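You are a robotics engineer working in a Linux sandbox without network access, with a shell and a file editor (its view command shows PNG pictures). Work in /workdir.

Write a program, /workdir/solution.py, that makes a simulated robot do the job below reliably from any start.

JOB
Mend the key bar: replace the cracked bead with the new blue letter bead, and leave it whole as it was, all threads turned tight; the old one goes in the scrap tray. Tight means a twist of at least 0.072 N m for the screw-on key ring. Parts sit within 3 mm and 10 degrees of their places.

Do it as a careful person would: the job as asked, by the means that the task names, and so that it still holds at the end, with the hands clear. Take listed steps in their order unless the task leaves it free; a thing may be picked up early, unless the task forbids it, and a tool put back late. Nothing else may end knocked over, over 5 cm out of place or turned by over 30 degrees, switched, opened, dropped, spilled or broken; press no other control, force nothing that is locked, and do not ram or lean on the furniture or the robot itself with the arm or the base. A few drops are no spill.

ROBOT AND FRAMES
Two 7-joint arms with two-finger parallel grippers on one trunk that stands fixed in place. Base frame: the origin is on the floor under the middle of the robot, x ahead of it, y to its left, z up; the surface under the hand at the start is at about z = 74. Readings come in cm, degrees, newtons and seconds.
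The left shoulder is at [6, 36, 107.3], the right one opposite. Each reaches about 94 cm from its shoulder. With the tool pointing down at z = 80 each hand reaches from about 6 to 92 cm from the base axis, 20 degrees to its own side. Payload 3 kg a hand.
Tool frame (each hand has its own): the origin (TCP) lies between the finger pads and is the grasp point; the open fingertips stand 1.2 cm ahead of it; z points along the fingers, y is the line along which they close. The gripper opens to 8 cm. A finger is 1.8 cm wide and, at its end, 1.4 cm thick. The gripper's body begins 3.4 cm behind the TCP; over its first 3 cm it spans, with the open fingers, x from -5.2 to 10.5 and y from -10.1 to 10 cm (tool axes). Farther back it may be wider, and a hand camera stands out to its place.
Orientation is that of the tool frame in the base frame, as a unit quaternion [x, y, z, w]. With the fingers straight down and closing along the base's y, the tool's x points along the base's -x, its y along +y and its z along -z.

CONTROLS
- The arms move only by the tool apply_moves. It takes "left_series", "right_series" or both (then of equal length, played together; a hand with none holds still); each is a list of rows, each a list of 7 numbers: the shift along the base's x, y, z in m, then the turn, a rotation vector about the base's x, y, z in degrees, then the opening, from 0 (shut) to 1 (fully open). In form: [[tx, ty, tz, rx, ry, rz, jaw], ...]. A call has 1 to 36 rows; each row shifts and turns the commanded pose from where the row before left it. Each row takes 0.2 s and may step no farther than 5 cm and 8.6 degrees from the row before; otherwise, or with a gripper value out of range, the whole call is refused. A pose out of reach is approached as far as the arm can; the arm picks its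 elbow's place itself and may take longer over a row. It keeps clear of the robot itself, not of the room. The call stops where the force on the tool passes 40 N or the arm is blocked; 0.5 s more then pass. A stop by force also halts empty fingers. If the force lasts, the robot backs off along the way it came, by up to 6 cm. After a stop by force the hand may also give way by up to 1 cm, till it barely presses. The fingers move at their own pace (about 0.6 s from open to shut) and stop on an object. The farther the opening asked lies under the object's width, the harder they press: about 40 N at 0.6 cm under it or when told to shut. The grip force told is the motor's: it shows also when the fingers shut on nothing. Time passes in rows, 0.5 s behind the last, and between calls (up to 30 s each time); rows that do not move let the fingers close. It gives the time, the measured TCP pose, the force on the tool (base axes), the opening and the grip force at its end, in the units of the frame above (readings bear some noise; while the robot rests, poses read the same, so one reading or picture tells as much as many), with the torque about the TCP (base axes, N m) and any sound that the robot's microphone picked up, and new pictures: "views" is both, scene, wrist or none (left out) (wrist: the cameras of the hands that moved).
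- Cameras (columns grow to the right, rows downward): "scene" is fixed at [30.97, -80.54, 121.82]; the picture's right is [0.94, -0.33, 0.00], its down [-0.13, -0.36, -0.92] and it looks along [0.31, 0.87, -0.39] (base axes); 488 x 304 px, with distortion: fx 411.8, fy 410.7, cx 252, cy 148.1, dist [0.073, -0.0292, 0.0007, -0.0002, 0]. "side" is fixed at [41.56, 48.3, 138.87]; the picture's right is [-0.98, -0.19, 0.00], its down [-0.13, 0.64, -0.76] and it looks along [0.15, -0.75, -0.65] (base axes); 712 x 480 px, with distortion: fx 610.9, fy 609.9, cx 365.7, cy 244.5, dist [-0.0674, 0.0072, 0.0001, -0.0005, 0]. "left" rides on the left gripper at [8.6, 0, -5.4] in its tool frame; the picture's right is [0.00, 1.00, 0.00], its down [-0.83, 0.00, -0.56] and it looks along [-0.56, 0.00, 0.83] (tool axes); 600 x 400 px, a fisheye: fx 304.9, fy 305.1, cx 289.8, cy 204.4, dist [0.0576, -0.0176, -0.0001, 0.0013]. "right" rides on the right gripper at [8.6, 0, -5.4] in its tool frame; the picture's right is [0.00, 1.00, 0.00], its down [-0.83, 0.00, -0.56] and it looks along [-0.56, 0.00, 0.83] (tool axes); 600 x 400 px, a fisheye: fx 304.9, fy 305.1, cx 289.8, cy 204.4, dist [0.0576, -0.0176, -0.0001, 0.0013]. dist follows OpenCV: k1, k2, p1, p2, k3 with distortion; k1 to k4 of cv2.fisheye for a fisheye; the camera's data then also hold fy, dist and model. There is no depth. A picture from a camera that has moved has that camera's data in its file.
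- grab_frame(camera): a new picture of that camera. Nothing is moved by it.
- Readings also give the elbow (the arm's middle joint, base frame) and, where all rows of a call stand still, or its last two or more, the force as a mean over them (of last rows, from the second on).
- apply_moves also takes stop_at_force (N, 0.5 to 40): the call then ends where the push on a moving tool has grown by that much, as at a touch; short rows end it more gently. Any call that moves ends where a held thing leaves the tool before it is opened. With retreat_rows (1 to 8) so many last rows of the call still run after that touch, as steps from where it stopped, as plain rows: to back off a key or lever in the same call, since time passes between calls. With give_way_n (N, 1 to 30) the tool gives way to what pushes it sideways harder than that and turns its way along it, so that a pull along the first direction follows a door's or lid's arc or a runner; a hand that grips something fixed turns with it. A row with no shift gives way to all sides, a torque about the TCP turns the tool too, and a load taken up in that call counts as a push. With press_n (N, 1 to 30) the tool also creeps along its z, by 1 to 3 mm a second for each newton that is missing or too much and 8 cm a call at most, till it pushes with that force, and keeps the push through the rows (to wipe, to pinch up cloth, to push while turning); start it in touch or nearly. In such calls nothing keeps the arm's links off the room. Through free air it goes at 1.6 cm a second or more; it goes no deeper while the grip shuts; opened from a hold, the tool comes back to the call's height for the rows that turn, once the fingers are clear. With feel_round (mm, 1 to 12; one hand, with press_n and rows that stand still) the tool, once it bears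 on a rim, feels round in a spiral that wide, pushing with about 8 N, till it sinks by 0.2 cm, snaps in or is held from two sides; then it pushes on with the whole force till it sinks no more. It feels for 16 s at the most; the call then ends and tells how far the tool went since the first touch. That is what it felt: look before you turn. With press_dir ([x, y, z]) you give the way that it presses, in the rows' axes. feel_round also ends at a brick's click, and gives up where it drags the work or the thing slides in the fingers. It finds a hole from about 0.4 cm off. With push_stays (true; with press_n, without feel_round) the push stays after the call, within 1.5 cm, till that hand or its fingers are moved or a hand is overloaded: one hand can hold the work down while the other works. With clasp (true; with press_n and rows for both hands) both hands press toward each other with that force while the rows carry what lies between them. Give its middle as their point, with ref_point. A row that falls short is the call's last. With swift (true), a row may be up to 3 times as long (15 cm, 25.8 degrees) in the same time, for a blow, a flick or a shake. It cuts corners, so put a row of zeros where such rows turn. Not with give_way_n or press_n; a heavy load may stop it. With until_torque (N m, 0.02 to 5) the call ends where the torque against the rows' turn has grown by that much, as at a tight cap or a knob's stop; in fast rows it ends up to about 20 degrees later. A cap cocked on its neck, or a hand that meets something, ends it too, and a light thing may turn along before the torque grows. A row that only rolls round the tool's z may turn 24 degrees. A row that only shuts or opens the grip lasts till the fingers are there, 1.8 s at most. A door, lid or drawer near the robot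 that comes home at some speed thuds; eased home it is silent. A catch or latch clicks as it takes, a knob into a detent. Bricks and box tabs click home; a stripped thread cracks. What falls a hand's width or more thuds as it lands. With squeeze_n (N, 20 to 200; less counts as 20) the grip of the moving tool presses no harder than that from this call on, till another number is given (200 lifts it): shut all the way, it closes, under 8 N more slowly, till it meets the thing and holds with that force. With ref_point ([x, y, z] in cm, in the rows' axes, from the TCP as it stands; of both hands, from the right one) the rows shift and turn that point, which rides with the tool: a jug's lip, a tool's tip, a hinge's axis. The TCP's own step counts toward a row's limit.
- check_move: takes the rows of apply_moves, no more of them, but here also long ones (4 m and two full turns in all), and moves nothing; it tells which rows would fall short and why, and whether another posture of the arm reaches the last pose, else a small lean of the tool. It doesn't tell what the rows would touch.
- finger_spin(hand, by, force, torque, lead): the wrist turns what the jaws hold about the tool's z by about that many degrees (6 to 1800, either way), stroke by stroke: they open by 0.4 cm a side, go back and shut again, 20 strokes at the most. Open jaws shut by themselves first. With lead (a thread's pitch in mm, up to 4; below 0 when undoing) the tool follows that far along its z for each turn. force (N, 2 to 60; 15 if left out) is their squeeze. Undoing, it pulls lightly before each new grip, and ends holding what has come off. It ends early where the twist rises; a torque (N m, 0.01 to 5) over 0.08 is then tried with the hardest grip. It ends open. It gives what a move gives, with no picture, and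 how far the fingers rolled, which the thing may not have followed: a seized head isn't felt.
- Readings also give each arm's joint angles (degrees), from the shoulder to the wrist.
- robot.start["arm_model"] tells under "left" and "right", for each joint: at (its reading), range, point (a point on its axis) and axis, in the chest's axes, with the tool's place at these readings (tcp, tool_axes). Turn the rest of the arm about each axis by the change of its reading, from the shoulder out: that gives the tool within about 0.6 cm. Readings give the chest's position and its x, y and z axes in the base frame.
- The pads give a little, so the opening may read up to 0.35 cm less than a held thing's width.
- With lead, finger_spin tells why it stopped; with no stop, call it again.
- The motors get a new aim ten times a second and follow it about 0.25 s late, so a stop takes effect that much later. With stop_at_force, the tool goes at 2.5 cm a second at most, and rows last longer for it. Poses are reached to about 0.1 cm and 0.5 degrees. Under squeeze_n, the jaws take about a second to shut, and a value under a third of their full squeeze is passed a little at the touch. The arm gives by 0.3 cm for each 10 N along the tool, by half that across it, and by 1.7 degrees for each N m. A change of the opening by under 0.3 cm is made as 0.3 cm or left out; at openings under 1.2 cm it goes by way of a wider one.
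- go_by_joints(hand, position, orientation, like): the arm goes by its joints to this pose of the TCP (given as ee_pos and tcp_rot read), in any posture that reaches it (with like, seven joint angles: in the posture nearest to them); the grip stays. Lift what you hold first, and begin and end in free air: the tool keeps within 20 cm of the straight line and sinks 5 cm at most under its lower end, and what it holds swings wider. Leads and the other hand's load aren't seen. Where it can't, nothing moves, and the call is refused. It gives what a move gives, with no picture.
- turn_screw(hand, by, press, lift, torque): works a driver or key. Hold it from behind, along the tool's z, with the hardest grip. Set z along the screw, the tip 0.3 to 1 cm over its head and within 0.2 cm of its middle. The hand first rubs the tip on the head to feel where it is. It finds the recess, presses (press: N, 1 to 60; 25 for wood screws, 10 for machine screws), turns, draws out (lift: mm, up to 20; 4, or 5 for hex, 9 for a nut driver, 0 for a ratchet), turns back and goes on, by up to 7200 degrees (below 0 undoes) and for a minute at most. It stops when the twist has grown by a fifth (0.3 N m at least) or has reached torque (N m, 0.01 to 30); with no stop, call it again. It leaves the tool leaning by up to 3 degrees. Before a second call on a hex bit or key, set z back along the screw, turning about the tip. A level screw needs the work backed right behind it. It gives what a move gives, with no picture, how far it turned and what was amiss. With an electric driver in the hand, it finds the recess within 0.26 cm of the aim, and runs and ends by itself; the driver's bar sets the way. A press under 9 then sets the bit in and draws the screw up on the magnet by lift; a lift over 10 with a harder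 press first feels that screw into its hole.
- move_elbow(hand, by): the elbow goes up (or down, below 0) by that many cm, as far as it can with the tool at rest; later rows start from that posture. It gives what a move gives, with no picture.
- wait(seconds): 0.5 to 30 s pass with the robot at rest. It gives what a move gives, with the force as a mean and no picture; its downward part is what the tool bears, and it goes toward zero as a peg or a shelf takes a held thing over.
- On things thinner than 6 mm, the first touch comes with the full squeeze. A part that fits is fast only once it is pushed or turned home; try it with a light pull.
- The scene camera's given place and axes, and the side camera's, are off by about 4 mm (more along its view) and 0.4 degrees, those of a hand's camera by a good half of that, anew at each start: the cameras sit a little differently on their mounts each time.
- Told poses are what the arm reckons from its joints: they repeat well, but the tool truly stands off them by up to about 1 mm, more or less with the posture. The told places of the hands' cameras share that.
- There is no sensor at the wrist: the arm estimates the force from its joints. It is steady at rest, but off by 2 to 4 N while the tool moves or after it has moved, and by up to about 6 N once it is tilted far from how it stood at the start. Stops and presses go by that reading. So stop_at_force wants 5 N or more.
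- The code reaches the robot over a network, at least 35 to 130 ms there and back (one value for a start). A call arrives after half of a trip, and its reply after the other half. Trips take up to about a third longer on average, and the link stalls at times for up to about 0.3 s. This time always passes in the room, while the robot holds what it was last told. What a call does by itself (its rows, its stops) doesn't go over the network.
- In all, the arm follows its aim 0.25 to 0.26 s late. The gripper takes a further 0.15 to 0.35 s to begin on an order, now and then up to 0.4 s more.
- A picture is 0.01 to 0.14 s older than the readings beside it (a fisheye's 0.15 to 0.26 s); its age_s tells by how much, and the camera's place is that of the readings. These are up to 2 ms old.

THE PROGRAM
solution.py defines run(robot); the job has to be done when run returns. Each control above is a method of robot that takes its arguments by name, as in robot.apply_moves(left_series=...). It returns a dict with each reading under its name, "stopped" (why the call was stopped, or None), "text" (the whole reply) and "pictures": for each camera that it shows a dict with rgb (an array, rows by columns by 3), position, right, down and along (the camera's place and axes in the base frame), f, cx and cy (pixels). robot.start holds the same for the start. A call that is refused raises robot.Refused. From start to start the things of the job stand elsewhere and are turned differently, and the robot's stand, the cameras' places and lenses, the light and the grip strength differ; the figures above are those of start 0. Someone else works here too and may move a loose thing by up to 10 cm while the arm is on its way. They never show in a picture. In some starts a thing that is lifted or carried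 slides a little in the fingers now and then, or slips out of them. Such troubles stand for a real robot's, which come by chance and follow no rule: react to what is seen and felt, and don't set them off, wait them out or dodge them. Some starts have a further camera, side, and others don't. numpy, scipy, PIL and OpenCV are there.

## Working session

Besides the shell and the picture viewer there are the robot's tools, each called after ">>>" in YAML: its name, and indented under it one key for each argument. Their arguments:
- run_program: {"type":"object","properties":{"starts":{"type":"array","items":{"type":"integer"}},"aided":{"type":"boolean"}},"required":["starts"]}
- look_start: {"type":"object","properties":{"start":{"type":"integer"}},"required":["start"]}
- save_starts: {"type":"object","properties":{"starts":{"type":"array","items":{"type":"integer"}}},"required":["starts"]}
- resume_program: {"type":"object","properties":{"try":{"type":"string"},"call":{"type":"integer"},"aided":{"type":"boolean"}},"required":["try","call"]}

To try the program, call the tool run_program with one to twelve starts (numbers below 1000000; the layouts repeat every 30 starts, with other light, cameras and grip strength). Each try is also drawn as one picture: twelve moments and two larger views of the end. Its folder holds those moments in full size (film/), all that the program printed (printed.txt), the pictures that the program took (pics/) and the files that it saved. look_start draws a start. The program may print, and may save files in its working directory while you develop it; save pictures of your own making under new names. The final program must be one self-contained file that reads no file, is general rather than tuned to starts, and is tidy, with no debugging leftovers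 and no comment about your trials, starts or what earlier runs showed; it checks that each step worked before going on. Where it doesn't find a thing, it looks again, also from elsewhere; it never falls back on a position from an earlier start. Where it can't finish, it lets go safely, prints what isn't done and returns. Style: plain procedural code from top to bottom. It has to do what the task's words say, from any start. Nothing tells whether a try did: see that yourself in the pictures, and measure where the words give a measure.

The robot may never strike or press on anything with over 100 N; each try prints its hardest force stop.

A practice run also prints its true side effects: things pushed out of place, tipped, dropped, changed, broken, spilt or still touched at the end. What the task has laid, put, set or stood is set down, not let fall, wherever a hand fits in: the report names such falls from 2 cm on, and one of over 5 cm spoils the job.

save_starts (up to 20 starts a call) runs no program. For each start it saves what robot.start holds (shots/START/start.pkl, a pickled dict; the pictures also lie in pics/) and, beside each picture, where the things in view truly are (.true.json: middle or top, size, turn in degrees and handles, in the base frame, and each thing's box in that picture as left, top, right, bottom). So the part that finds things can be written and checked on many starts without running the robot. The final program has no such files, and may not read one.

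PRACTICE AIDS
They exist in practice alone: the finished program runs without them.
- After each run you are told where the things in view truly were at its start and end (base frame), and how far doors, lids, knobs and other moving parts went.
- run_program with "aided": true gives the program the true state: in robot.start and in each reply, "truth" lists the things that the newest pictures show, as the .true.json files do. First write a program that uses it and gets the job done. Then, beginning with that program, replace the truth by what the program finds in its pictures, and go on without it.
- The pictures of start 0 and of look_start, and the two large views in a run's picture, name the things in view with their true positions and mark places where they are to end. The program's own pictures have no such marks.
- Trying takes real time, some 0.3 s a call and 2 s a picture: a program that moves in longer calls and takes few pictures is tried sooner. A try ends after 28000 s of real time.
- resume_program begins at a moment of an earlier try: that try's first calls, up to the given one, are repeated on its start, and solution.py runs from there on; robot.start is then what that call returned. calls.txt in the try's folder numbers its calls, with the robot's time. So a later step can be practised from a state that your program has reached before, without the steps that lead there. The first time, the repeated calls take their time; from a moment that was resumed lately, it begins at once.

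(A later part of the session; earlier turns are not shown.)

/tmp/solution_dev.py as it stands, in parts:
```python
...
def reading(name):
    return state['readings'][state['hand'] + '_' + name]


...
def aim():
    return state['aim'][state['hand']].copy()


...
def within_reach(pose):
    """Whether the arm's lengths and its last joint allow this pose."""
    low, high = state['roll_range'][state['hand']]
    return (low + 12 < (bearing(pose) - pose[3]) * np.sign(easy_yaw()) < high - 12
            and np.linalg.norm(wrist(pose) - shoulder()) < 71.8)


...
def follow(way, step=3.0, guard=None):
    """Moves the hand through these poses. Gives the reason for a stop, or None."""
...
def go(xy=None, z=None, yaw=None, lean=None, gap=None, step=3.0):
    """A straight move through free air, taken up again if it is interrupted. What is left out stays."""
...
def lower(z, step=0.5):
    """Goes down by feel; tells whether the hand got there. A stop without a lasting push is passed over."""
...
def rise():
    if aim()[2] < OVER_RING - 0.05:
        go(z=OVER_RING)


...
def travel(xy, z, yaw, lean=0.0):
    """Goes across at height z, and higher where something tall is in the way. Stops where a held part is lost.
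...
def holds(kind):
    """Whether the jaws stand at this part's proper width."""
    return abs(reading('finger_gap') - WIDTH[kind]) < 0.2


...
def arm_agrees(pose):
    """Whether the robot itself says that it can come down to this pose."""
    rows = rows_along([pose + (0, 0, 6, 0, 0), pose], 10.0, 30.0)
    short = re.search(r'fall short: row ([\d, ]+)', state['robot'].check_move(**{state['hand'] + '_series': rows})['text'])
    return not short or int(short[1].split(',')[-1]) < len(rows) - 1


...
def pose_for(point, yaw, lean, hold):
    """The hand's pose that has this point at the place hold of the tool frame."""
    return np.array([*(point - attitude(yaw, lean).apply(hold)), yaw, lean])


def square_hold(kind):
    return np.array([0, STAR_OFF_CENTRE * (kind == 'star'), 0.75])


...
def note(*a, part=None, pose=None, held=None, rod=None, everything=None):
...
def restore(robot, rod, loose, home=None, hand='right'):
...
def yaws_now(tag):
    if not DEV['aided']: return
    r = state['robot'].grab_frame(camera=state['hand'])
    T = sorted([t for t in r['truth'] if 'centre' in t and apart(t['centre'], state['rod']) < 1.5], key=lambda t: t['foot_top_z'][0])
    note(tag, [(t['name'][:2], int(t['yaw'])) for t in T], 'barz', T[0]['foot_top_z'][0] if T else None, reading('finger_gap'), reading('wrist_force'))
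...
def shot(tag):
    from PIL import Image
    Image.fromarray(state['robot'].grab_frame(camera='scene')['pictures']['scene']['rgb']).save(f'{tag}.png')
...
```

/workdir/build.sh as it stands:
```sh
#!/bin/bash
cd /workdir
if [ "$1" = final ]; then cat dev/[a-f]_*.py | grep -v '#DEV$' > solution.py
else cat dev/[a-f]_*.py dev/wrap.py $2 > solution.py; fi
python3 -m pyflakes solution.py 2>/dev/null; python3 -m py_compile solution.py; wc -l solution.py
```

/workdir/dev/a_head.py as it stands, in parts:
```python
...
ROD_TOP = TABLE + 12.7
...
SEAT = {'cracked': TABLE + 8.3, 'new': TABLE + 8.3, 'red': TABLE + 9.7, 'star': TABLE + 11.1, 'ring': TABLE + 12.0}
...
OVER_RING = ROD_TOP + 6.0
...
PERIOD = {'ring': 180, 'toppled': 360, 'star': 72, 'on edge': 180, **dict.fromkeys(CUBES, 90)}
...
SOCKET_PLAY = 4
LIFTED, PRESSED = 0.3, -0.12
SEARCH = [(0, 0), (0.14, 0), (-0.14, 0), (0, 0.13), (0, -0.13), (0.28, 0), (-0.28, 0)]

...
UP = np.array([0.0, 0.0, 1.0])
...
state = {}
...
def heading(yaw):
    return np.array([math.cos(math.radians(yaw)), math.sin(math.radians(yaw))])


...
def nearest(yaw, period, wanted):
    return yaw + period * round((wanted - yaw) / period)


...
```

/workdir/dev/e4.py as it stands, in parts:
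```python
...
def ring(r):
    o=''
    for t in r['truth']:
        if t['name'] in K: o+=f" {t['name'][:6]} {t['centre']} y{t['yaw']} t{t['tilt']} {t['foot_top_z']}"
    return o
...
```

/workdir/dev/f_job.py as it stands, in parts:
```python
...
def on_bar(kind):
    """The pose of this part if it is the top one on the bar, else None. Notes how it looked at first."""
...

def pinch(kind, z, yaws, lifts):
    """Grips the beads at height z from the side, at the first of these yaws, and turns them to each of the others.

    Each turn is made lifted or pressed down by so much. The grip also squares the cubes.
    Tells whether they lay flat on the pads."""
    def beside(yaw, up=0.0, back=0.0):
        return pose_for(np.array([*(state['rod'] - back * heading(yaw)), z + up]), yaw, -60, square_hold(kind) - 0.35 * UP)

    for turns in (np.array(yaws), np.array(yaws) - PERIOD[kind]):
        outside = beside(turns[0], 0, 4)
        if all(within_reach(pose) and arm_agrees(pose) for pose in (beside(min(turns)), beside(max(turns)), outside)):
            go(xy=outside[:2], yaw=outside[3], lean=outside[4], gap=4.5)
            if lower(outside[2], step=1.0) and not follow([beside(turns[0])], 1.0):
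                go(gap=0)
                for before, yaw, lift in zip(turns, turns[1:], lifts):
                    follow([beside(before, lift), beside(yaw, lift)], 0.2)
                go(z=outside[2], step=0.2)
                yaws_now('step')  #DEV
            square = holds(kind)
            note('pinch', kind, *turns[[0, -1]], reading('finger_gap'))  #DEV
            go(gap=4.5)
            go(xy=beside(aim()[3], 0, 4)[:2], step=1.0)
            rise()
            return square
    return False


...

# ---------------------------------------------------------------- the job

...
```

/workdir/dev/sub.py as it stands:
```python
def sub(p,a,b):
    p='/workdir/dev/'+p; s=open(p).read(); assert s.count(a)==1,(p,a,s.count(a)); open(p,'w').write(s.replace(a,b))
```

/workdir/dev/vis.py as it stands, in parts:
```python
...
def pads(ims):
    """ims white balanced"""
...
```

```bash
cd /workdir && python3 - <<'EOF'
s=open('dev/f_job.py').read()
a=s.index('def pinch(kind, z, yaws, lifts):'); b=s.index('# ---------------------------------------------------------------- the job')
new='''def pinch(kind, z, yaws):
    """Grips the beads at height z from the side, at the first of these yaws, and turns them to each of the others.

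    The grip also squares the cubes. Low on the bar the hand has room only facing the flat of the ring.
    Tells whether the beads lay flat on the pads."""
    def beside(yaw, lean, back=0.0):
        return pose_for(np.array([*(state['rod'] - back * heading(yaw)), z]), yaw, lean, square_hold(kind) - 0.35 * UP)

    ways = [(np.array(yaws), -60)] if z >= SEAT['red'] else []
    for turns, lean in ways + [(np.array(yaws) - PERIOD[kind], -55)]:
        outside, way = beside(turns[0], lean, 4), [beside(yaw, lean) for yaw in turns]
        if all(within_reach(pose) and arm_agrees(pose) for pose in (beside(min(turns), lean), beside(max(turns), lean), outside)):
            go(xy=outside[:2], yaw=outside[3], lean=lean, gap=4.5)
            if lower(outside[2], step=1.0) and not follow(way[:1], 1.0):
                yaws_now('open')  #DEV
                go(gap=0)
                yaws_now('shut')  #DEV
                follow(way, 0.2)
                yaws_now('step')  #DEV
            square = holds(kind)
            note('pinch', kind, *turns[[0, -1]], reading('finger_gap'))  #DEV
            go(gap=4.5)
            go(xy=beside(aim()[3], lean, 4)[:2], step=1.0)
            rise()
            return square
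    return False


def square_up():
    """The beads spin freely, and the ring may have jolted them: turns them back in line. Tells whether they are.

    The cubes take the bar along within its play, so they are turned to both ends of that play and then to the middle.
    The star takes all the others part of the way along, so it is turned too far."""
    middle, start = state['home']['stack'][0], -SOCKET_PLAY
    for tries_left in (4, 3, 2, 1, 0):
        square = pinch('red', SEAT['red'], middle + np.array([start, -SOCKET_PLAY, SOCKET_PLAY, 0]))
        if on_bar('ring') is None:
            return False
        cubes, star = state['stack'] - state['home']['stack']
        star = nearest(star, PERIOD['star'], 0)
        if max(abs(cubes), abs(star)) < 6 or not tries_left:
            return square and max(abs(cubes), abs(star)) < 10
        if abs(star) >= 6:
            start = -math.copysign(2.5 * SOCKET_PLAY, star)
            pinch('star', SEAT['star'] + 0.4, middle + np.array([star, 0.8 * start]))
        else:
            start = -SOCKET_PLAY
            pinch('new', SEAT['new'], middle + np.array([cubes, 0]))


'''
open('dev/f_job.py','w').write(s[:a]+new+s[b:])
exec(open('/workdir/dev/sub.py').read())
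sub('a_head.py','LIFTED, PRESSED = 0.3, -0.12\n','')
EOF
cat > dev/x_sq.py <<'EOF'
def DEVRUN(robot):
    restore(robot, (58.5, -11.56), {})
    state['stack top'] = ROD_TOP
    travel(state['rod'], OVER_RING, 90)
    on_bar('ring')
    state['home']['stack'] = np.array([90, 90])
    yaws_now('before')
    note('===', square_up())
    yaws_now('after')
    shot('end')
EOF
./build.sh dev dev/x_sq.py; grep -n "truth\|flower" runs/048_start128/log.txt | tail -3; tail -22 runs/048_start128/log.txt | cut -c1-220
```

```text
1475 solution.py
123:674 #464 right [('bead b', -90.0, 0, 75.2), ('flower', -99.0, 0, 77.2), ('letter', -99.0, 0, 78.1), ('letter', -99.0, 0, 79.5), ('letter', -99.0, 0, 80.9), ('letter', 90.0, 0, 82.3), ('letter', -91.0, 0, 83.7), ('star b', -92.0, 0, 85.1), ('screw-', -94.0, 0, 86.0)]
124:674 #464 scene [('bead b', -90.0, 0, 75.2), ('flower', -99.0, 0, 77.2), ('letter', -99.0, 0, 78.1), ('letter', -99.0, 0, 79.5), ('letter', -99.0, 0, 80.9), ('letter', 90.0, 0, 82.3), ('letter', -91.0, 0, 83.7), ('star b', -92.0, 0, 85.1), ('screw-', -94.0, 0, 86.0)]
541 #398 spin [ 58.39 -11.58  87.72   0.     0.11] None ['chest axes: [[1.0, 0.0, 0.0], [0.0, 1.0, 0.0], [0.0, 0.0, 1.0]]', 'fingers rolled: 180.0', 'strokes: 2']  HELD [ 0.21  0.08 -1.62] yaw1.0 tilt0 STAR-94.0 RED-94.0
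555 #404 spin [ 58.45 -11.54  87.69  -0.11   0.34] None ['chest axes: [[1.0, 0.0, 0.0], [0.0, 1.0, 0.0], [0.0, 0.0, 1.0]]', 'fingers rolled: 180.0', 'strokes: 2']  HELD [ 0.05  0.04 -1.59] yaw-177.0 tilt0 STAR-96.0 RED-9
569 #410 spin [ 58.56 -11.58  87.65   0.11   0.34] None ['chest axes: [[1.0, 0.0, 0.0], [0.0, 1.0, 0.0], [0.0, 0.0, 1.0]]', 'fingers rolled: 180.0', 'strokes: 2']  HELD [-0.06  0.08 -1.55] yaw5.0 tilt0 STAR-95.0 RED-95.0
583 #416 spin [ 58.41 -11.56  87.69   0.11  -0.  ] None ['chest axes: [[1.0, 0.0, 0.0], [0.0, 1.0, 0.0], [0.0, 0.0, 1.0]]', 'fingers rolled: 180.0', 'strokes: 2']  HELD [-0.01  0.06 -1.69] yaw-172.0 tilt0 STAR-96.0 RED-9
597 #422 spin [ 58.49 -11.61  87.66   0.11  -0.11] None ['chest axes: [[1.0, 0.0, 0.0], [0.0, 1.0, 0.0], [0.0, 0.0, 1.0]]', 'fingers rolled: 180.0', 'strokes: 2']  HELD [ 0.01  0.11 -1.66] yaw11.0 tilt0 STAR-97.0 RED-97.
619 #428 spin [ 58.52 -11.6   87.74 106.51  -0.39] the twist at the wrist rose to the torque asked for ['fingers rolled: 112.0', 'strokes: 3', 'stopped: the twist at the wrist rose to the torque asked for']  HELD [-0.02 
632 #431 spin [ 58.52 -11.59  87.74  97.54  -0.49] the twist at the wrist rose to the torque asked for ['fingers rolled: 2.0', 'strokes: 2', 'stopped: the twist at the wrist rose to the torque asked for']  HELD [-0.02 -0
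641 #438 fit ring [ 58.49 -11.51  85.93  87.66] 1.6  ERR [-0.01  0.09 -0.07  1.66] tilt0
641 #438 star yaw 84
641 #438 side 24 [-0.03 -0.02 -0.02] 1.43
641 #438 side 24 [0.   0.   0.01] 1.36
641 #438 rod [ 58.49 -11.53]  ERR [-0.01 -0.03] yaw-91.0 tilt0
655 #451 step [('be', -90), ('fl', -99), ('le', -99), ('le', -99), ('le', -99), ('le', 90), ('le', -91), ('st', -92), ('sc', -94)] barz 75.2 1.38 [1.4, -1.1, 3.3]
655 #451 pinch red 85 89 1.38
668 #461 fit ring [ 58.52 -11.55  85.94  87.26] 0.8  ERR [ 0.02  0.05 -0.06  1.26] tilt0
668 #461 star yaw 88
668 #461 side 24 [-0.03 -0.02 -0.02] 1.4
668 #461 side 24 [-0.04 -0.03 -0.02] 1.36
668 #461 rod [ 58.55 -11.57]  ERR [0.05 0.03] yaw-90.0 tilt0
674 #464 right [('bead b', -90.0, 0, 75.2), ('flower', -99.0, 0, 77.2), ('letter', -99.0, 0, 78.1), ('letter', -99.0, 0, 79.5), ('letter', -99.0, 0, 80.9), ('letter', 90.0, 0, 82.3), ('letter', -91.0, 0, 83.7), ('star b'
674 #464 scene [('bead b', -90.0, 0, 75.2), ('flower', -99.0, 0, 77.2), ('letter', -99.0, 0, 78.1), ('letter', -99.0, 0, 79.5), ('letter', -99.0, 0, 80.9), ('letter', 90.0, 0, 82.3), ('letter', -91.0, 0, 83.7), ('star b'
674 #464 END
```

>>> resume_program:
  try: "048_start128"
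  call: 438
  aided: true

```text
start 128: the program ran to its end; ended at 754 s after 102 calls; force stops 0; side effects: none; picture: runs/051_start128/film.png
truly, at the start (base frame, cm): bead bar middle [58.5, -11.5, 81.0], turned -90.0 degrees; flower bead middle [58.5, -11.5, 77.6], turned -90.0 degrees; letter bead middle [58.5, -11.5, 78.8], turned -90.0 degrees; letter bead middle [58.5, -11.5, 80.2], turned -90.0 degrees; letter bead middle [58.5, -11.5, 81.6], turned -90.0 degrees; letter bead middle [52.3, -18.2, 75.6], turned 78.0 degrees; letter bead middle [58.5, -11.5, 84.4], turned -90.0 degrees; star bead middle [58.6, -11.5, 85.5], turned -90.0 degrees; screw-on key ring middle [58.5, -11.6, 88.0], turned -90.0 degrees; cracked bead middle [58.5, -11.5, 83.0], turned -90.0 degrees; scrap tray top [56.5, 8.5, 74.4], turned -90.0 degrees; scrap tray middle [56.5, 8.5, 75.1], turned -90.0 degrees; spare bead middle [56.5, -29.7, 75.6], turned -100.0 degrees; spare bead middle [58.7, -20.7, 75.6], turned -103.0 degrees; felt bead board middle [57.0, -27.4, 74.5], turned -104.0 degrees; capsule cup middle [45.5, -49.0, 75.3], turned -90.0 degrees
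truly, at the end (base frame, cm): bead bar middle [58.5, -11.5, 81.0], turned -91.0 degrees; flower bead middle [58.4, -11.6, 77.6], turned -97.0 degrees; letter bead middle [58.4, -11.6, 78.8], turned -97.0 degrees; letter bead middle [58.4, -11.6, 80.2], turned -97.0 degrees; letter bead middle [58.5, -11.6, 81.6], turned -92.0 degrees; letter bead middle [58.5, -11.6, 83.0], turned 91.0 degrees; letter bead middle [58.5, -11.6, 84.4], turned -89.0 degrees; star bead middle [58.6, -11.6, 85.5], turned -86.0 degrees; screw-on key ring middle [58.5, -11.6, 88.0], turned -95.0 degrees; cracked bead middle [56.2, 8.4, 75.1], turned 180.0 degrees; scrap tray top [56.5, 8.5, 74.4], turned -90.0 degrees; spare bead middle [58.7, -20.7, 75.6], turned -103.0 degrees; felt bead board middle [57.0, -27.4, 74.5], turned -104.0 degrees; spare bead middle [56.5, -29.7, 75.6], turned -100.0 degrees; scrap tray middle [56.5, 8.5, 75.1], turned -90.0 degrees; leaflet middle [84.9, -16.0, 87.3], turned -98.0 degrees
```

```bash
cd /workdir && grep -v " side \| rod \| fit " runs/051_start128/log.txt | cut -c1-220
```

```text
653 #10 lens [171.81 176.   210.59] [ 0.12  0.31 -0.43]
653 #10 tray [56.25  8.19 74.4  90.  ] 0.94
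664 #17 stack [82 85]
664 #18 before [('be', -91), ('fl', -99), ('le', -99), ('le', -99), ('le', -100), ('le', 88), ('le', -94), ('st', -95), ('sc', -94)] barz 75.2 3.68 [1.2, -0.3, 0.6]
673 #25 open [('be', -91), ('fl', -99), ('le', -99), ('le', -99), ('le', -100), ('le', 88), ('le', -94), ('st', -95), ('sc', -94)] barz 75.2 4.48 [1.8, 0.4, 2.3]
674 #27 shut [('be', -91), ('fl', -100), ('le', -100), ('le', -100), ('le', -101), ('le', 87), ('le', -94), ('st', -95), ('sc', -95)] barz 75.2 1.38 [2.1, 0.6, 2.4]
676 #29 step [('be', -89), ('fl', -97), ('le', -97), ('le', -98), ('le', -97), ('le', 91), ('le', -90), ('st', -91), ('sc', -93)] barz 75.2 1.38 [1.4, 0.8, 2.7]
676 #29 pinch red 86 90 1.38
688 #39 stack [84 89]
700 #46 open [('be', -89), ('fl', -97), ('le', -97), ('le', -98), ('le', -97), ('le', 91), ('le', -90), ('st', -91), ('sc', -93)] barz 75.2 4.48 [-0.1, 0.0, 0.9]
701 #48 shut [('be', -89), ('fl', -98), ('le', -98), ('le', -98), ('le', -97), ('le', 85), ('le', -98), ('st', -99), ('sc', -93)] barz 75.2 1.38 [-0.1, 0.0, 0.8]
704 #50 step [('be', -86), ('fl', -94), ('le', -93), ('le', -93), ('le', -92), ('le', 90), ('le', -94), ('st', -94), ('sc', -90)] barz 75.2 1.38 [1.3, -0.5, 0.8]
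704 #50 pinch new -6 0 1.38
706 #52 SHORT arm can: row 1 (row 1: joint 6 at its end (1 is at the shoulder); short by 1.0 cm and 1.0 degrees) [58.14, -11.34, 82.64] [ 58.19 -11.52  82.53   0.   -55.  ]
715 #63 stack [84 82]
723 #70 open [('be', -89), ('fl', -97), ('le', -97), ('le', -97), ('le', -95), ('le', 88), ('le', -96), ('st', -96), ('sc', -93)] barz 75.2 4.48 [2.2, -0.3, 2.8]
724 #72 shut [('be', -89), ('fl', -97), ('le', -97), ('le', -97), ('le', -95), ('le', 88), ('le', -96), ('st', -96), ('sc', -93)] barz 75.2 2.27 [2.1, 0.0, 3.0]
726 #74 step [('be', -86), ('fl', -92), ('le', -92), ('le', -92), ('le', -89), ('le', 96), ('le', -83), ('st', -80), ('sc', -90)] barz 75.2 2.27 [2.3, -0.2, 3.1]
726 #74 pinch star 82.0 98.0 2.27
737 #84 open [('be', -86), ('fl', -92), ('le', -92), ('le', -92), ('le', -89), ('le', 96), ('le', -83), ('st', -80), ('sc', -90)] barz 75.2 4.48 [0.3, 0.4, 2.8]
738 #86 shut [('be', -87), ('fl', -93), ('le', -93), ('le', -93), ('le', -85), ('le', 101), ('le', -79), ('st', -76), ('sc', -91)] barz 75.2 1.38 [0.3, 0.5, 2.8]
740 #88 step [('be', -91), ('fl', -97), ('le', -97), ('le', -97), ('le', -92), ('le', 91), ('le', -89), ('st', -86), ('sc', -95)] barz 75.2 1.38 [1.9, 1.2, 3.8]
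740 #88 pinch red 100.0 90.0 1.38
752 #98 stack [85 93]
752 #98 === True
752 #99 after [('be', -91), ('fl', -97), ('le', -97), ('le', -97), ('le', -92), ('le', 91), ('le', -89), ('st', -86), ('sc', -95)] barz 75.2 3.68 [-0.3, 0.1, -0.8]
752 #100 right [('bead b', -91.0, 0, 75.2), ('flower', -97.0, 0, 77.2), ('letter', -97.0, 0, 78.1), ('letter', -97.0, 0, 79.5), ('letter', -92.0, 0, 80.9), ('letter', 91.0, 0, 82.3), ('letter', -89.0, 0, 83.7), ('star b'
752 #100 scene [('bead b', -91.0, 0, 75.2), ('flower', -97.0, 0, 77.2), ('letter', -97.0, 0, 78.1), ('letter', -97.0, 0, 79.5), ('letter', -92.0, 0, 80.9), ('letter', 91.0, 0, 82.3), ('letter', -89.0, 0, 83.7), ('star b'
752 #100 END
```

```bash
cd /workdir && python3 - <<'EOF'
s=open('dev/f_job.py').read()
a=s.index('def pinch(kind, z, yaws):'); b=s.index('# ---------------------------------------------------------------- the job')
new='''def pinch(kind, z, yaws):
    """Grips the beads at height z from the side, at the first of these yaws, and turns them to each of the others.

    Tells whether they lay flat on the pads."""
    def beside(yaw, back=0.0):
        return pose_for(np.array([*(state['rod'] - back * heading(yaw)), z]), yaw, -60, square_hold(kind) - 0.35 * UP)

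    for turns in (np.array(yaws), np.array(yaws) - PERIOD[kind]):
        outside, way = beside(turns[0], 4), [beside(yaw) for yaw in turns]
        if all(within_reach(pose) and arm_agrees(pose) for pose in (beside(min(turns)), beside(max(turns)), outside)):
            go(xy=outside[:2], yaw=outside[3], lean=outside[4], gap=4.5)
            if lower(outside[2], step=1.0) and not follow(way[:1], 1.0):
                go(gap=0)
                yaws_now('shut')  #DEV
                follow(way)
                yaws_now('step')  #DEV
            square = holds(kind)
            note('pinch', kind, *turns[[0, -1]], reading('finger_gap'))  #DEV
            go(gap=4.5)
            go(xy=beside(aim()[3], 4)[:2], step=1.0)
            rise()
            return square
    return False


def square_up():
    """The beads spin freely, and the ring may have jolted them: turns them back in line. Tells whether they are.

    The shutting jaws turn the two upper cubes alone, to where the lower ones stand. A slow turn takes those along,
    and the bar within its play, so it goes to both ends of that play and then to the middle.
    The star takes all the others part of the way along, so it is turned too far."""
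    middle, start = state['home']['stack'][0], state['stack'][0] - state['home']['stack'][0]
    for tries_left in (5, 4, 3, 2, 1, 0):
        square = pinch('red', SEAT['red'], middle + np.array([start, -SOCKET_PLAY, SOCKET_PLAY, 0]))
        if on_bar('ring') is None:
            return False
        cubes, star = state['stack'] - state['home']['stack']
        star, start = nearest(star, PERIOD['star'], 0), 1.3 * cubes
        if max(abs(cubes), abs(star)) < 6 or not tries_left:
            return square and max(abs(cubes), abs(star)) < 10
        if abs(cubes) < 6:
            start = -math.copysign(2.5 * SOCKET_PLAY, star)
            pinch('star', SEAT['star'] + 0.4, middle + np.array([star, 0.8 * start]))


'''
open('dev/f_job.py','w').write(s[:a]+new+s[b:])
EOF
cat > dev/x_sq.py <<'EOF'
def DEVRUN(robot):
    restore(robot, (58.5, -11.56), {})
    state['stack top'] = ROD_TOP
    travel(state['rod'], OVER_RING, 90)
    on_bar('ring')
    state['home']['stack'] = np.array([90, 90])
    yaws_now('before')
    note('===', square_up())
    yaws_now('after')
    for way in ([0, 30], [0, -35], [0, 15]):
        pinch('red', SEAT['red'], 90 + np.array(way))
        on_bar('ring')
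        yaws_now('before')
        note('===', square_up())
        yaws_now('after')
EOF
./build.sh dev dev/x_sq.py
```

```text
1475 solution.py
```

>>> resume_program:
  try: "048_start128"
  call: 438
  aided: true

```text
start 128: the program ran to its end; ended at 901 s after 220 calls; force stops 0; side effects: none; picture: runs/052_start128/film.png
truly, at the start (base frame, cm): bead bar middle [58.5, -11.5, 81.0], turned -90.0 degrees; flower bead middle [58.5, -11.5, 77.6], turned -90.0 degrees; letter bead middle [58.5, -11.5, 78.8], turned -90.0 degrees; letter bead middle [58.5, -11.5, 80.2], turned -90.0 degrees; letter bead middle [58.5, -11.5, 81.6], turned -90.0 degrees; letter bead middle [52.3, -18.2, 75.6], turned 78.0 degrees; letter bead middle [58.5, -11.5, 84.4], turned -90.0 degrees; star bead middle [58.6, -11.5, 85.5], turned -90.0 degrees; screw-on key ring middle [58.5, -11.6, 88.0], turned -90.0 degrees; cracked bead middle [58.5, -11.5, 83.0], turned -90.0 degrees; scrap tray top [56.5, 8.5, 74.4], turned -90.0 degrees; scrap tray middle [56.5, 8.5, 75.1], turned -90.0 degrees; spare bead middle [56.5, -29.7, 75.6], turned -100.0 degrees; spare bead middle [58.7, -20.7, 75.6], turned -103.0 degrees; felt bead board middle [57.0, -27.4, 74.5], turned -104.0 degrees; capsule cup middle [45.5, -49.0, 75.3], turned -90.0 degrees
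truly, at the end (base frame, cm): bead bar middle [58.5, -11.5, 81.0], turned -88.0 degrees; flower bead middle [58.5, -11.5, 77.6], turned -96.0 degrees; letter bead middle [58.5, -11.5, 78.8], turned -96.0 degrees; letter bead middle [58.5, -11.5, 80.2], turned -96.0 degrees; letter bead middle [58.5, -11.5, 81.6], turned -96.0 degrees; letter bead middle [58.4, -11.6, 83.0], turned 89.0 degrees; letter bead middle [58.4, -11.5, 84.4], turned -91.0 degrees; star bead middle [58.6, -11.5, 85.5], turned -94.0 degrees; screw-on key ring middle [58.5, -11.6, 88.0], turned -95.0 degrees; cracked bead middle [56.2, 8.4, 75.1], turned 180.0 degrees; scrap tray top [56.5, 8.5, 74.4], turned -90.0 degrees; spare bead middle [58.7, -20.7, 75.6], turned -103.0 degrees; felt bead board middle [57.0, -27.4, 74.5], turned -104.0 degrees; spare bead middle [56.5, -29.7, 75.6], turned -100.0 degrees; scrap tray middle [56.5, 8.5, 75.1], turned -90.0 degrees; leaflet middle [84.9, -16.0, 87.3], turned -98.0 degrees
```

```bash
cd /workdir && grep -v " side \| rod \| fit " runs/052_start128/log.txt | sed "s/[(),']//g" | cut -c1-130
```

```text
654 #10 lens [171.81 176.   210.59] [ 0.1   0.33 -0.45]
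654 #10 tray [56.25  8.19 74.4  90.  ] 0.92
666 #17 stack [81 85]
666 #18 before [be -91 fl -99 le -99 le -99 le -100 le 88 le -94 st -95 sc -94] barz 75.2 3.68 [1.0 1.1 -0.4]
676 #26 shut [be -90 fl -100 le -100 le -100 le -100 le 80 le -100 st -101 sc -95] barz 75.2 1.38 [0.6 0.0 2.8]
677 #28 step [be -89 fl -92 le -92 le -92 le -92 le 89 le -90 st -91 sc -93] barz 75.2 1.38 [2.0 0.3 3.9]
677 #28 pinch red 81 90 1.38
690 #38 stack [89 89]
690 #38 === True
690 #39 after [be -89 fl -92 le -92 le -92 le -92 le 89 le -90 st -91 sc -93] barz 75.2 3.68 [1.6 -0.3 -0.5]
701 #47 shut [be -89 fl -92 le -92 le -92 le -92 le 89 le -90 st -91 sc -93] barz 75.2 1.38 [1.5 -0.5 2.9]
702 #49 step [be -86 fl -68 le -68 le -68 le -68 le 119 le -60 st -61 sc -90] barz 75.2 1.38 [2.1 0.6 3.4]
702 #49 pinch red 90 120 1.38
715 #59 stack [108 119]
715 #60 before [be -86 fl -69 le -69 le -68 le -68 le 119 le -61 st -61 sc -91] barz 75.2 3.68 [0.3 -0.5 -0.1]
726 #68 shut [be -91 fl -76 le -76 le -76 le -76 le 109 le -72 st -69 sc -96] barz 75.2 1.38 [2.3 0.2 2.8]
728 #70 step [be -91 fl -92 le -92 le -92 le -92 le 91 le -90 st -87 sc -96] barz 75.2 1.38 [1.7 0.4 3.4]
728 #70 pinch red 108 90 1.38
740 #80 stack [89 93]
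740 #80 === True
740 #81 after [be -91 fl -93 le -93 le -93 le -93 le 91 le -90 st -87 sc -97] barz 75.2 3.68 [0.9 0.0 1.5]
750 #89 shut [be -92 fl -93 le -93 le -93 le -93 le 91 le -90 st -87 sc -97] barz 75.2 1.38 [0.9 0.6 3.2]
752 #91 step [be -94 fl -120 le -121 le -121 le -121 le 56 le -126 st -122 sc -99] barz 75.2 1.38 [0.0 0.2 2.3]
752 #91 pinch red 90 55 1.38
765 #101 stack [64 57]
765 #102 before [be -93 fl -120 le -120 le -120 le -120 le 56 le -125 st -122 sc -98] barz 75.2 3.68 [1.6 -0.1 -0.2]
776 #110 shut [be -88 fl -114 le -114 le -114 le -114 le 63 le -117 st -114 sc -93] barz 75.2 1.34 [0.4 -0.4 2.5]
778 #112 step [be -89 fl -96 le -96 le -96 le -96 le 89 le -91 st -88 sc -94] barz 75.2 1.34 [2.2 0.7 3.4]
778 #112 pinch red 64 90 1.34
790 #122 stack [84 93]
800 #130 shut [be -92 fl -100 le -100 le -100 le -100 le 83 le -97 st -94 sc -98] barz 75.2 1.38 [1.5 1.0 2.6]
802 #132 step [be -89 fl -95 le -95 le -95 le -95 le 91 le -89 st -86 sc -95] barz 75.2 1.38 [1.3 0.4 3.4]
802 #132 pinch red 82.2 90.0 1.38
814 #142 stack [85 95]
814 #142 === True
814 #143 after [be -89 fl -96 le -95 le -95 le -95 le 90 le -90 st -86 sc -95] barz 75.2 3.68 [1.1 -0.7 0.2]
824 #151 shut [be -89 fl -96 le -96 le -96 le -96 le 90 le -90 st -86 sc -95] barz 75.2 1.38 [3.2 0.5 3.7]
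826 #153 step [be -86 fl -87 le -87 le -87 le -87 le 105 le -75 st -71 sc -92] barz 75.2 1.38 [2.4 -0.8 2.7]
826 #153 pinch red 90 105 1.38
839 #163 stack [ 90 111]
839 #164 before [be -86 fl -88 le -88 le -87 le -87 le 105 le -75 st -71 sc -93] barz 75.2 3.68 [1.4 0.3 0.5]
849 #172 shut [be -92 fl -95 le -95 le -95 le -95 le 89 le -91 st -86 sc -99] barz 75.2 1.38 [2.1 -0.6 3.4]
850 #174 step [be -92 fl -94 le -94 le -94 le -94 le 89 le -91 st -84 sc -98] barz 75.2 1.38 [2.0 -0.6 2.2]
850 #174 pinch red 90 90 1.38
862 #184 stack [87 96]
872 #192 shut [be -91 fl -94 le -94 le -94 le -93 le 90 le -90 st -84 sc -98] barz 75.2 2.27 [1.6 -0.5 3.9]
874 #194 step [be -94 fl -97 le -97 le -97 le -97 le 87 le -95 st -97 sc -101] barz 75.2 2.27 [1.7 1.1 2.4]
874 #194 pinch star 96.0 82.0 2.27
886 #205 shut [be -93 fl -103 le -103 le -103 le -103 le 79 le -101 st -104 sc -99] barz 75.2 1.38 [2.4 0.7 2.5]
887 #207 step [be -88 fl -96 le -96 le -96 le -96 le 89 le -91 st -94 sc -95] barz 75.2 1.38 [2.1 1.0 3.1]
887 #207 pinch red 80.0 90.0 1.38
900 #217 stack [85 86]
900 #217 === True
900 #218 after [be -88 fl -96 le -96 le -96 le -96 le 89 le -91 st -94 sc -95] barz 75.2 3.68 [1.0 -0.5 -0.6]
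900 #218 right [bead b -88.0 0 75.2 flower -96.0 0 77.2 letter -96.0 0 78.1 letter -96.0 0 79.5 letter -96.0 0 80.9 letter 89.0 0 
900 #218 scene [bead b -88.0 0 75.2 flower -96.0 0 77.2 letter -96.0 0 78.1 letter -96.0 0 79.5 letter -96.0 0 80.9 letter 89.0 0 
900 #218 END
```

```bash
cd /workdir && python3 - <<'EOF'
exec(open('/workdir/dev/sub.py').read())
sub('f_job.py','''        if max(abs(cubes), abs(star)) < 6 or not tries_left:
            return square and max(abs(cubes), abs(star)) < 10
        if abs(cubes) < 6:
''','''        if abs(cubes) < 5 and abs(star) < 6 or not tries_left:
            return square and max(abs(cubes), abs(star)) < 10
        if abs(cubes) < 5:
''')
EOF
cat dev/e_parts.py
```

```text
# ---------------------------------------------------------------- loose parts

def over(xy):
    """The place nearest to xy over which the upright hand can turn freely."""
    place = np.array(xy[:2], float)
    for _ in range(60):
        if within_reach((*place, OVER_RING, 0, 0)) and before_card(place) > 8:
            break
        place -= heading(bearing(place))
    return place


def viewing_yaw(xy, change=0):
    """A yaw for looking round over this place; next to the bar, one that keeps the bar out of the way."""
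    middle, yaw = middle_yaw(xy), max(0, easy_yaw(), key=lambda end: abs(end - aim()[3]))
    if apart(xy, state['rod']) < 7.5:
        yaw = nearest(yaw_of(state['rod'] - xy[:2]), 360, middle)
        yaw += math.copysign(45, yaw - middle)
    return np.clip(yaw + change, middle - 130, middle + 130)


def cleared(pics, kind):
    return [without_rim(pic) for pic in pics] if kind == 'ring' else pics


def candidates(pics, kind, near):
    """Sightings of a loose part that aren't something else, the nearest first."""
    others = state['others'] + [pose for other, pose in state['loose'].items() if other != kind and 'ring' not in (kind, other)]
    places = [place for place in sightings(pics, kind, TABLE + 1.3)
              if before_card(place) > -0.5 and apart(place, state['rod']) < 48
              and all(apart(place, other) > 1.2 for other in others)]
    return sorted(places, key=lambda place: apart(place, near))[:3]


def recognise(pics, kind, guess):
    """Notes the pose of a loose part seen near the guess. Gives its shape and the direction of its top, or None."""
    shapes, margins = sorted({kind, FALLEN.get(kind, kind)}), (2.0, 0.8, 0.25) if kind in FALLEN else (0.9, 0.25)
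    misfit, pose, shape = min(((*fit(pics, shape, guess, margins), shape) for shape in shapes), key=lambda found: found[0])
    if misfit > 4.5 or not TABLE - 1 < pose[2] < TABLE + 3.5:
        return None
    top = top_of_cube(pics, kind, pose) if kind in ('new', 'red') else faces(pose)[shape != kind]
    felt = np.mean([is_board(*hsv(sample(pic, prism(pose[:2] + circle(24, 1.9), BOARD, BOARD)[None]))) for pic in pics])
    floor = max(BOARD if 2 * felt - 1 + (pose[2] - TABLE - 0.4) / 0.45 > 0 else TABLE, fixtures(pose))
    if apart(pose, state['rod']) > 6 and floor != TRAY_RIM or abs(pose[2] - floor) < 0.5:
        pose[2] = floor
    state['loose'][kind] = np.array([*pose[:2], max(pose[2], TABLE), pose[3]])
    return shape, top


def locate(kind):
    """Looks for a loose part where it was last, then all over. Gives the pictures that show it, its shape and its top."""
    places = [state['loose'][kind][:2]]
    for change in (0, 0, 45, -45):
        for place in places:
            pics = look_round(over(place), OVER_RING, viewing_yaw(place, change))
            clear = cleared(pics, kind)
            for spot in candidates(clear, kind, place):
                found = recognise(clear, kind, (*spot, TABLE + 0.4, state['loose'][kind][3]))
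                if found:
                    return pics, *found
        state['views'] = survey(abs(change) / 5, change / 3)
        places = candidates(cleared(state['views'], kind), kind, state['loose'][kind]) or [state['loose'][kind][:2]]
    raise RuntimeError(f'the {NAME[kind]} is not to be found')


def look_closely(kind, shape, yaw):
    """Recognises a part anew from as low as the hand may turn."""
    pose = state['loose'][kind]
    z = max(pose[2] + SHAPE[shape][:, 2].max() + 4.2, *(lowest((*pose[:2], 0, any_yaw, 0)) for any_yaw in range(0, 360, 15)))
    go(gap=OPEN[shape])
    return recognise(cleared(look_round(pose[:2], z, yaw), kind), kind, pose)


def take(kind, pose, gap):
    """Comes down to this pose and shuts the jaws. Tells whether they have something."""
    state['stood'].discard(kind)
    go(gap=gap)
    if travel(pose[:2], LOW, *pose[3:]) and lower(pose[2] + 2.0):
        settle(pose[:2])
        if lower(pose[2], step=0.3) or tcp()[2] < pose[2] + 0.45:
            go(gap=0)
            note('gripped', kind, reading('finger_gap'), reading('grip_force'), round(tcp()[2] - pose[2], 2), held=kind)  #DEV
            state['held'] = kind
    return carries(kind)


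def set_down(kind, pose, gap):
    """Takes the held part to this pose, lowers it till it stands and lets go. Tells whether that worked."""
    if travel(pose[:2], LOW, *pose[3:]) and lower(pose[2] + 1.0):
        lower(pose[2] - 0.15, step=0.1)
    note('setting', kind, round(tcp()[2] - pose[2], 2), reading('wrist_force'), held=kind)  #DEV
    if not carries(kind) or tcp()[2] > pose[2] + (1.2 if holds(kind) else 3.0):
        rise()
        return False
    if holds(kind) and pose[4] == 0:
        state['stood'].add(kind)
    go(z=tcp()[2])
    go(gap=gap)
    if not abs(pose[4]) < 30: note('released', kind, held=kind)  #DEV
    let_lie(kind)
    return True


def park(kind, height=None, lean=0.0, turn=0.0):
    """Puts the held part on a free spot, the TCP at this height over the table. Tells whether it got there.

    Failing that, the part is left on whatever lies under the hand."""
    z = TABLE + (height or GRIP_HEIGHT[kind])
    for attempt in range(4):
        if not carries(kind):
            return False
        spots, wanted = free_spots()[15 * attempt::30][:10], aim()[3] + turn
        options = [(rank / 2 + abs(yaw - nearest(wanted, 360, yaw)) / 60, np.array([*spot, z, yaw, lean]), reading('finger_gap') + 1.5)
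                   for rank, spot in enumerate(spots) for yaw in yaws_like(wanted, 30)]
        choice = choose(ground_plan(state['views'], state['rod'], kind), options, 40) if options else None
        if choice and set_down(kind, *choice):
            return True
    if carries(kind):
        lower(z, step=0.3)
        go(gap=reading('finger_gap') + 1.5)
        let_lie(kind)
    return False


def stand_up(kind, shape, top, ground, tried):
    """Tips a part that lies the wrong way up over onto a free spot. Tells whether there was room to try."""
    options = [(*option, last) for first, last, shift in TIPPING[shape]
               for option in grips(shape, state['loose'][kind], (first,), shifts=(shift,))
               for way in ([top] if kind in ('ring', 'red') else [top, -top])
               if np.sign(first - last) * heading(option[1][3]) @ way[:2] - way[2] > 0.9]
    choice = choose(ground, options, 7, tried)
    if choice is None:
        return False
    pose, gap, hold, last = choice
    tried.append(pose)
    if take(kind, pose, gap):
        height = pose_for(UP * (HOOP_MIDDLE + 0.1 if kind == 'ring' else 0.9), 0, last, hold)[2]
        park(kind, height, last)
    return True


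def bring_out(kind, shape, top, ground, tried):
    """Moves a part from an awkward place to a free spot, its top toward the robot if it lies on its side.

    Tells whether it did; a hand that finds no way to it makes room for the other."""
    part, skews = state['loose'][kind], {'toppled': (25, 50), 'on edge': (30, 60, 90), 'star': (12, 24), 'ring': (15, 30, 60, 90)}.get(shape, (10, 20, 30))
    leans, shifts = (-28, -20, -10, 0, 10, 17, 23, 29, 35, 41, 47), (-0.5, 0, 0.5)
    left_may_be_better = 'left' not in state['lens'] and part[1] > -15 and apart(part, state['rod']) > 8
    choice = choose(ground, grips(shape, part, leans, (0, *skews, *np.negative(skews)), shifts), 12 if left_may_be_better else 30, tried)
    if choice is None and not left_may_be_better:
        options = [option for rake in (-1, 1) for option in grips(shape, part, range(-27, 34, 3), range(-40, 45, 5), shifts, rake)]
        choice = choose(ground, options, 60, tried)
    if choice is None:
        use(other_hand())
        return False
    pose, gap, _ = choice
    tried.append(pose)
    return take(kind, pose, gap) and park(kind, pose[2] - part[2], pose[4], 0 if top[2] else 180 - yaw_of(top))


def fetch(kind, hand='right'):
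    """Takes a loose part with this hand so that it stands upright and centred between the jaws."""
    tried = []
    use(hand)
    for _ in range(20):
        pics, shape, top = locate(kind)
        part, plain = state['loose'][kind], None
        ground = ground_plan(pics, part, kind)
        if state['hand'] == hand and apart(over(part), part) < 0.5:
            if shape == kind and apart(part, state['rod']) > 7.5:
                plain = choose(ground, grips(kind, part), 2.5)
            found = look_closely(kind, shape, plain[0][3] if plain else viewing_yaw(part))
            if found is None:
                continue
            shape, top = found
            if top[2] < 1 and stand_up(kind, shape, top, ground, tried):
                continue
        if plain is None or top[2] < 1:
            if bring_out(kind, shape, top, ground, tried):
                use(hand)
            continue
        pose = min((option[1] for option in grips(kind, state['loose'][kind])), key=lambda pose: abs(pose[3] - aim()[3]))
        if take(kind, pose, plain[1]) and holds(kind):
            return
        state['held'] = None
        go(gap=plain[1])
    raise RuntimeError(f'the {NAME[kind]} could not be picked up')


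def glimpse_tray():
    travel(over(state['tray']), max(aim()[2], LOW + 4), 0)
    return find_tray([look()], state['tray'], 14)


def look_for_tray():
    """Makes sure where the tray is: looks where it was last, then all over."""
    tray = glimpse_tray()
    if tray is not None and apart(tray, state['tray']) < 2 and abs(heading(tray[3]) @ heading(state['tray'][3])) > 0.95:
        return
    for shift in (0, 14, -14):
        state['views'] = survey(0, shift)
        tray = find_tray(state['views'], state['rod'] + (0, 3), 32)
        if tray is not None:
            state['tray'] = tray
            return
    raise RuntimeError('the scrap tray is not to be found')


def lay_in_tray():
    """Lays the held cracked bead in the tray, or else on the table for the other hand. Tells whether it wasn't lost."""
    for _ in range(3):
        tray, options = glimpse_tray(), []
        tray = state['tray'] = state['tray'] if tray is None else tray
        if not carries('cracked'):
            return False
        for a, b, lean in itertools.product((0, -1, 1, -2, 2, -3, 3), (0, -1, 1, -2, 2), (0, -10, 10, -18, 20, -24, 28, -30, 36)):
            point = (*(tray[:2] + a * heading(tray[3]) + b * heading(tray[3] + 90)), TRAY_FLOOR + 0.7 * np.abs(heading(lean)).sum())
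            options += [(math.hypot(a, b) / 2 + abs(lean) / 12 + abs(yaw - aim()[3]) / 200,
                         pose_for(point, yaw, lean, square_hold('cracked')), 2.1) for yaw in yaws_like(tray[3], 15)]
        choice = choose(ground_plan(state['views'], tray, 'cracked'), options, 30)
        if choice is None:
            break
        if set_down('cracked', *choice):
            return True
    if not park('cracked'):
        return False
    use(other_hand())
    return True


def see_to_scrap():
    """Makes sure that the cracked bead lies in the tray."""
    for _ in range(5):
        locate('cracked')
        look_for_tray()
        if beyond(state['loose']['cracked'], state['tray'], state['tray'][3], TRAY_HALF) < -0.4:
            use('right')
            return
        fetch('cracked', state['hand'])
        lay_in_tray()
    raise RuntimeError('the cracked bead is not in the tray')
```

```bash
cd /workdir && ./build.sh dev
```

```text
1460 solution.py
```

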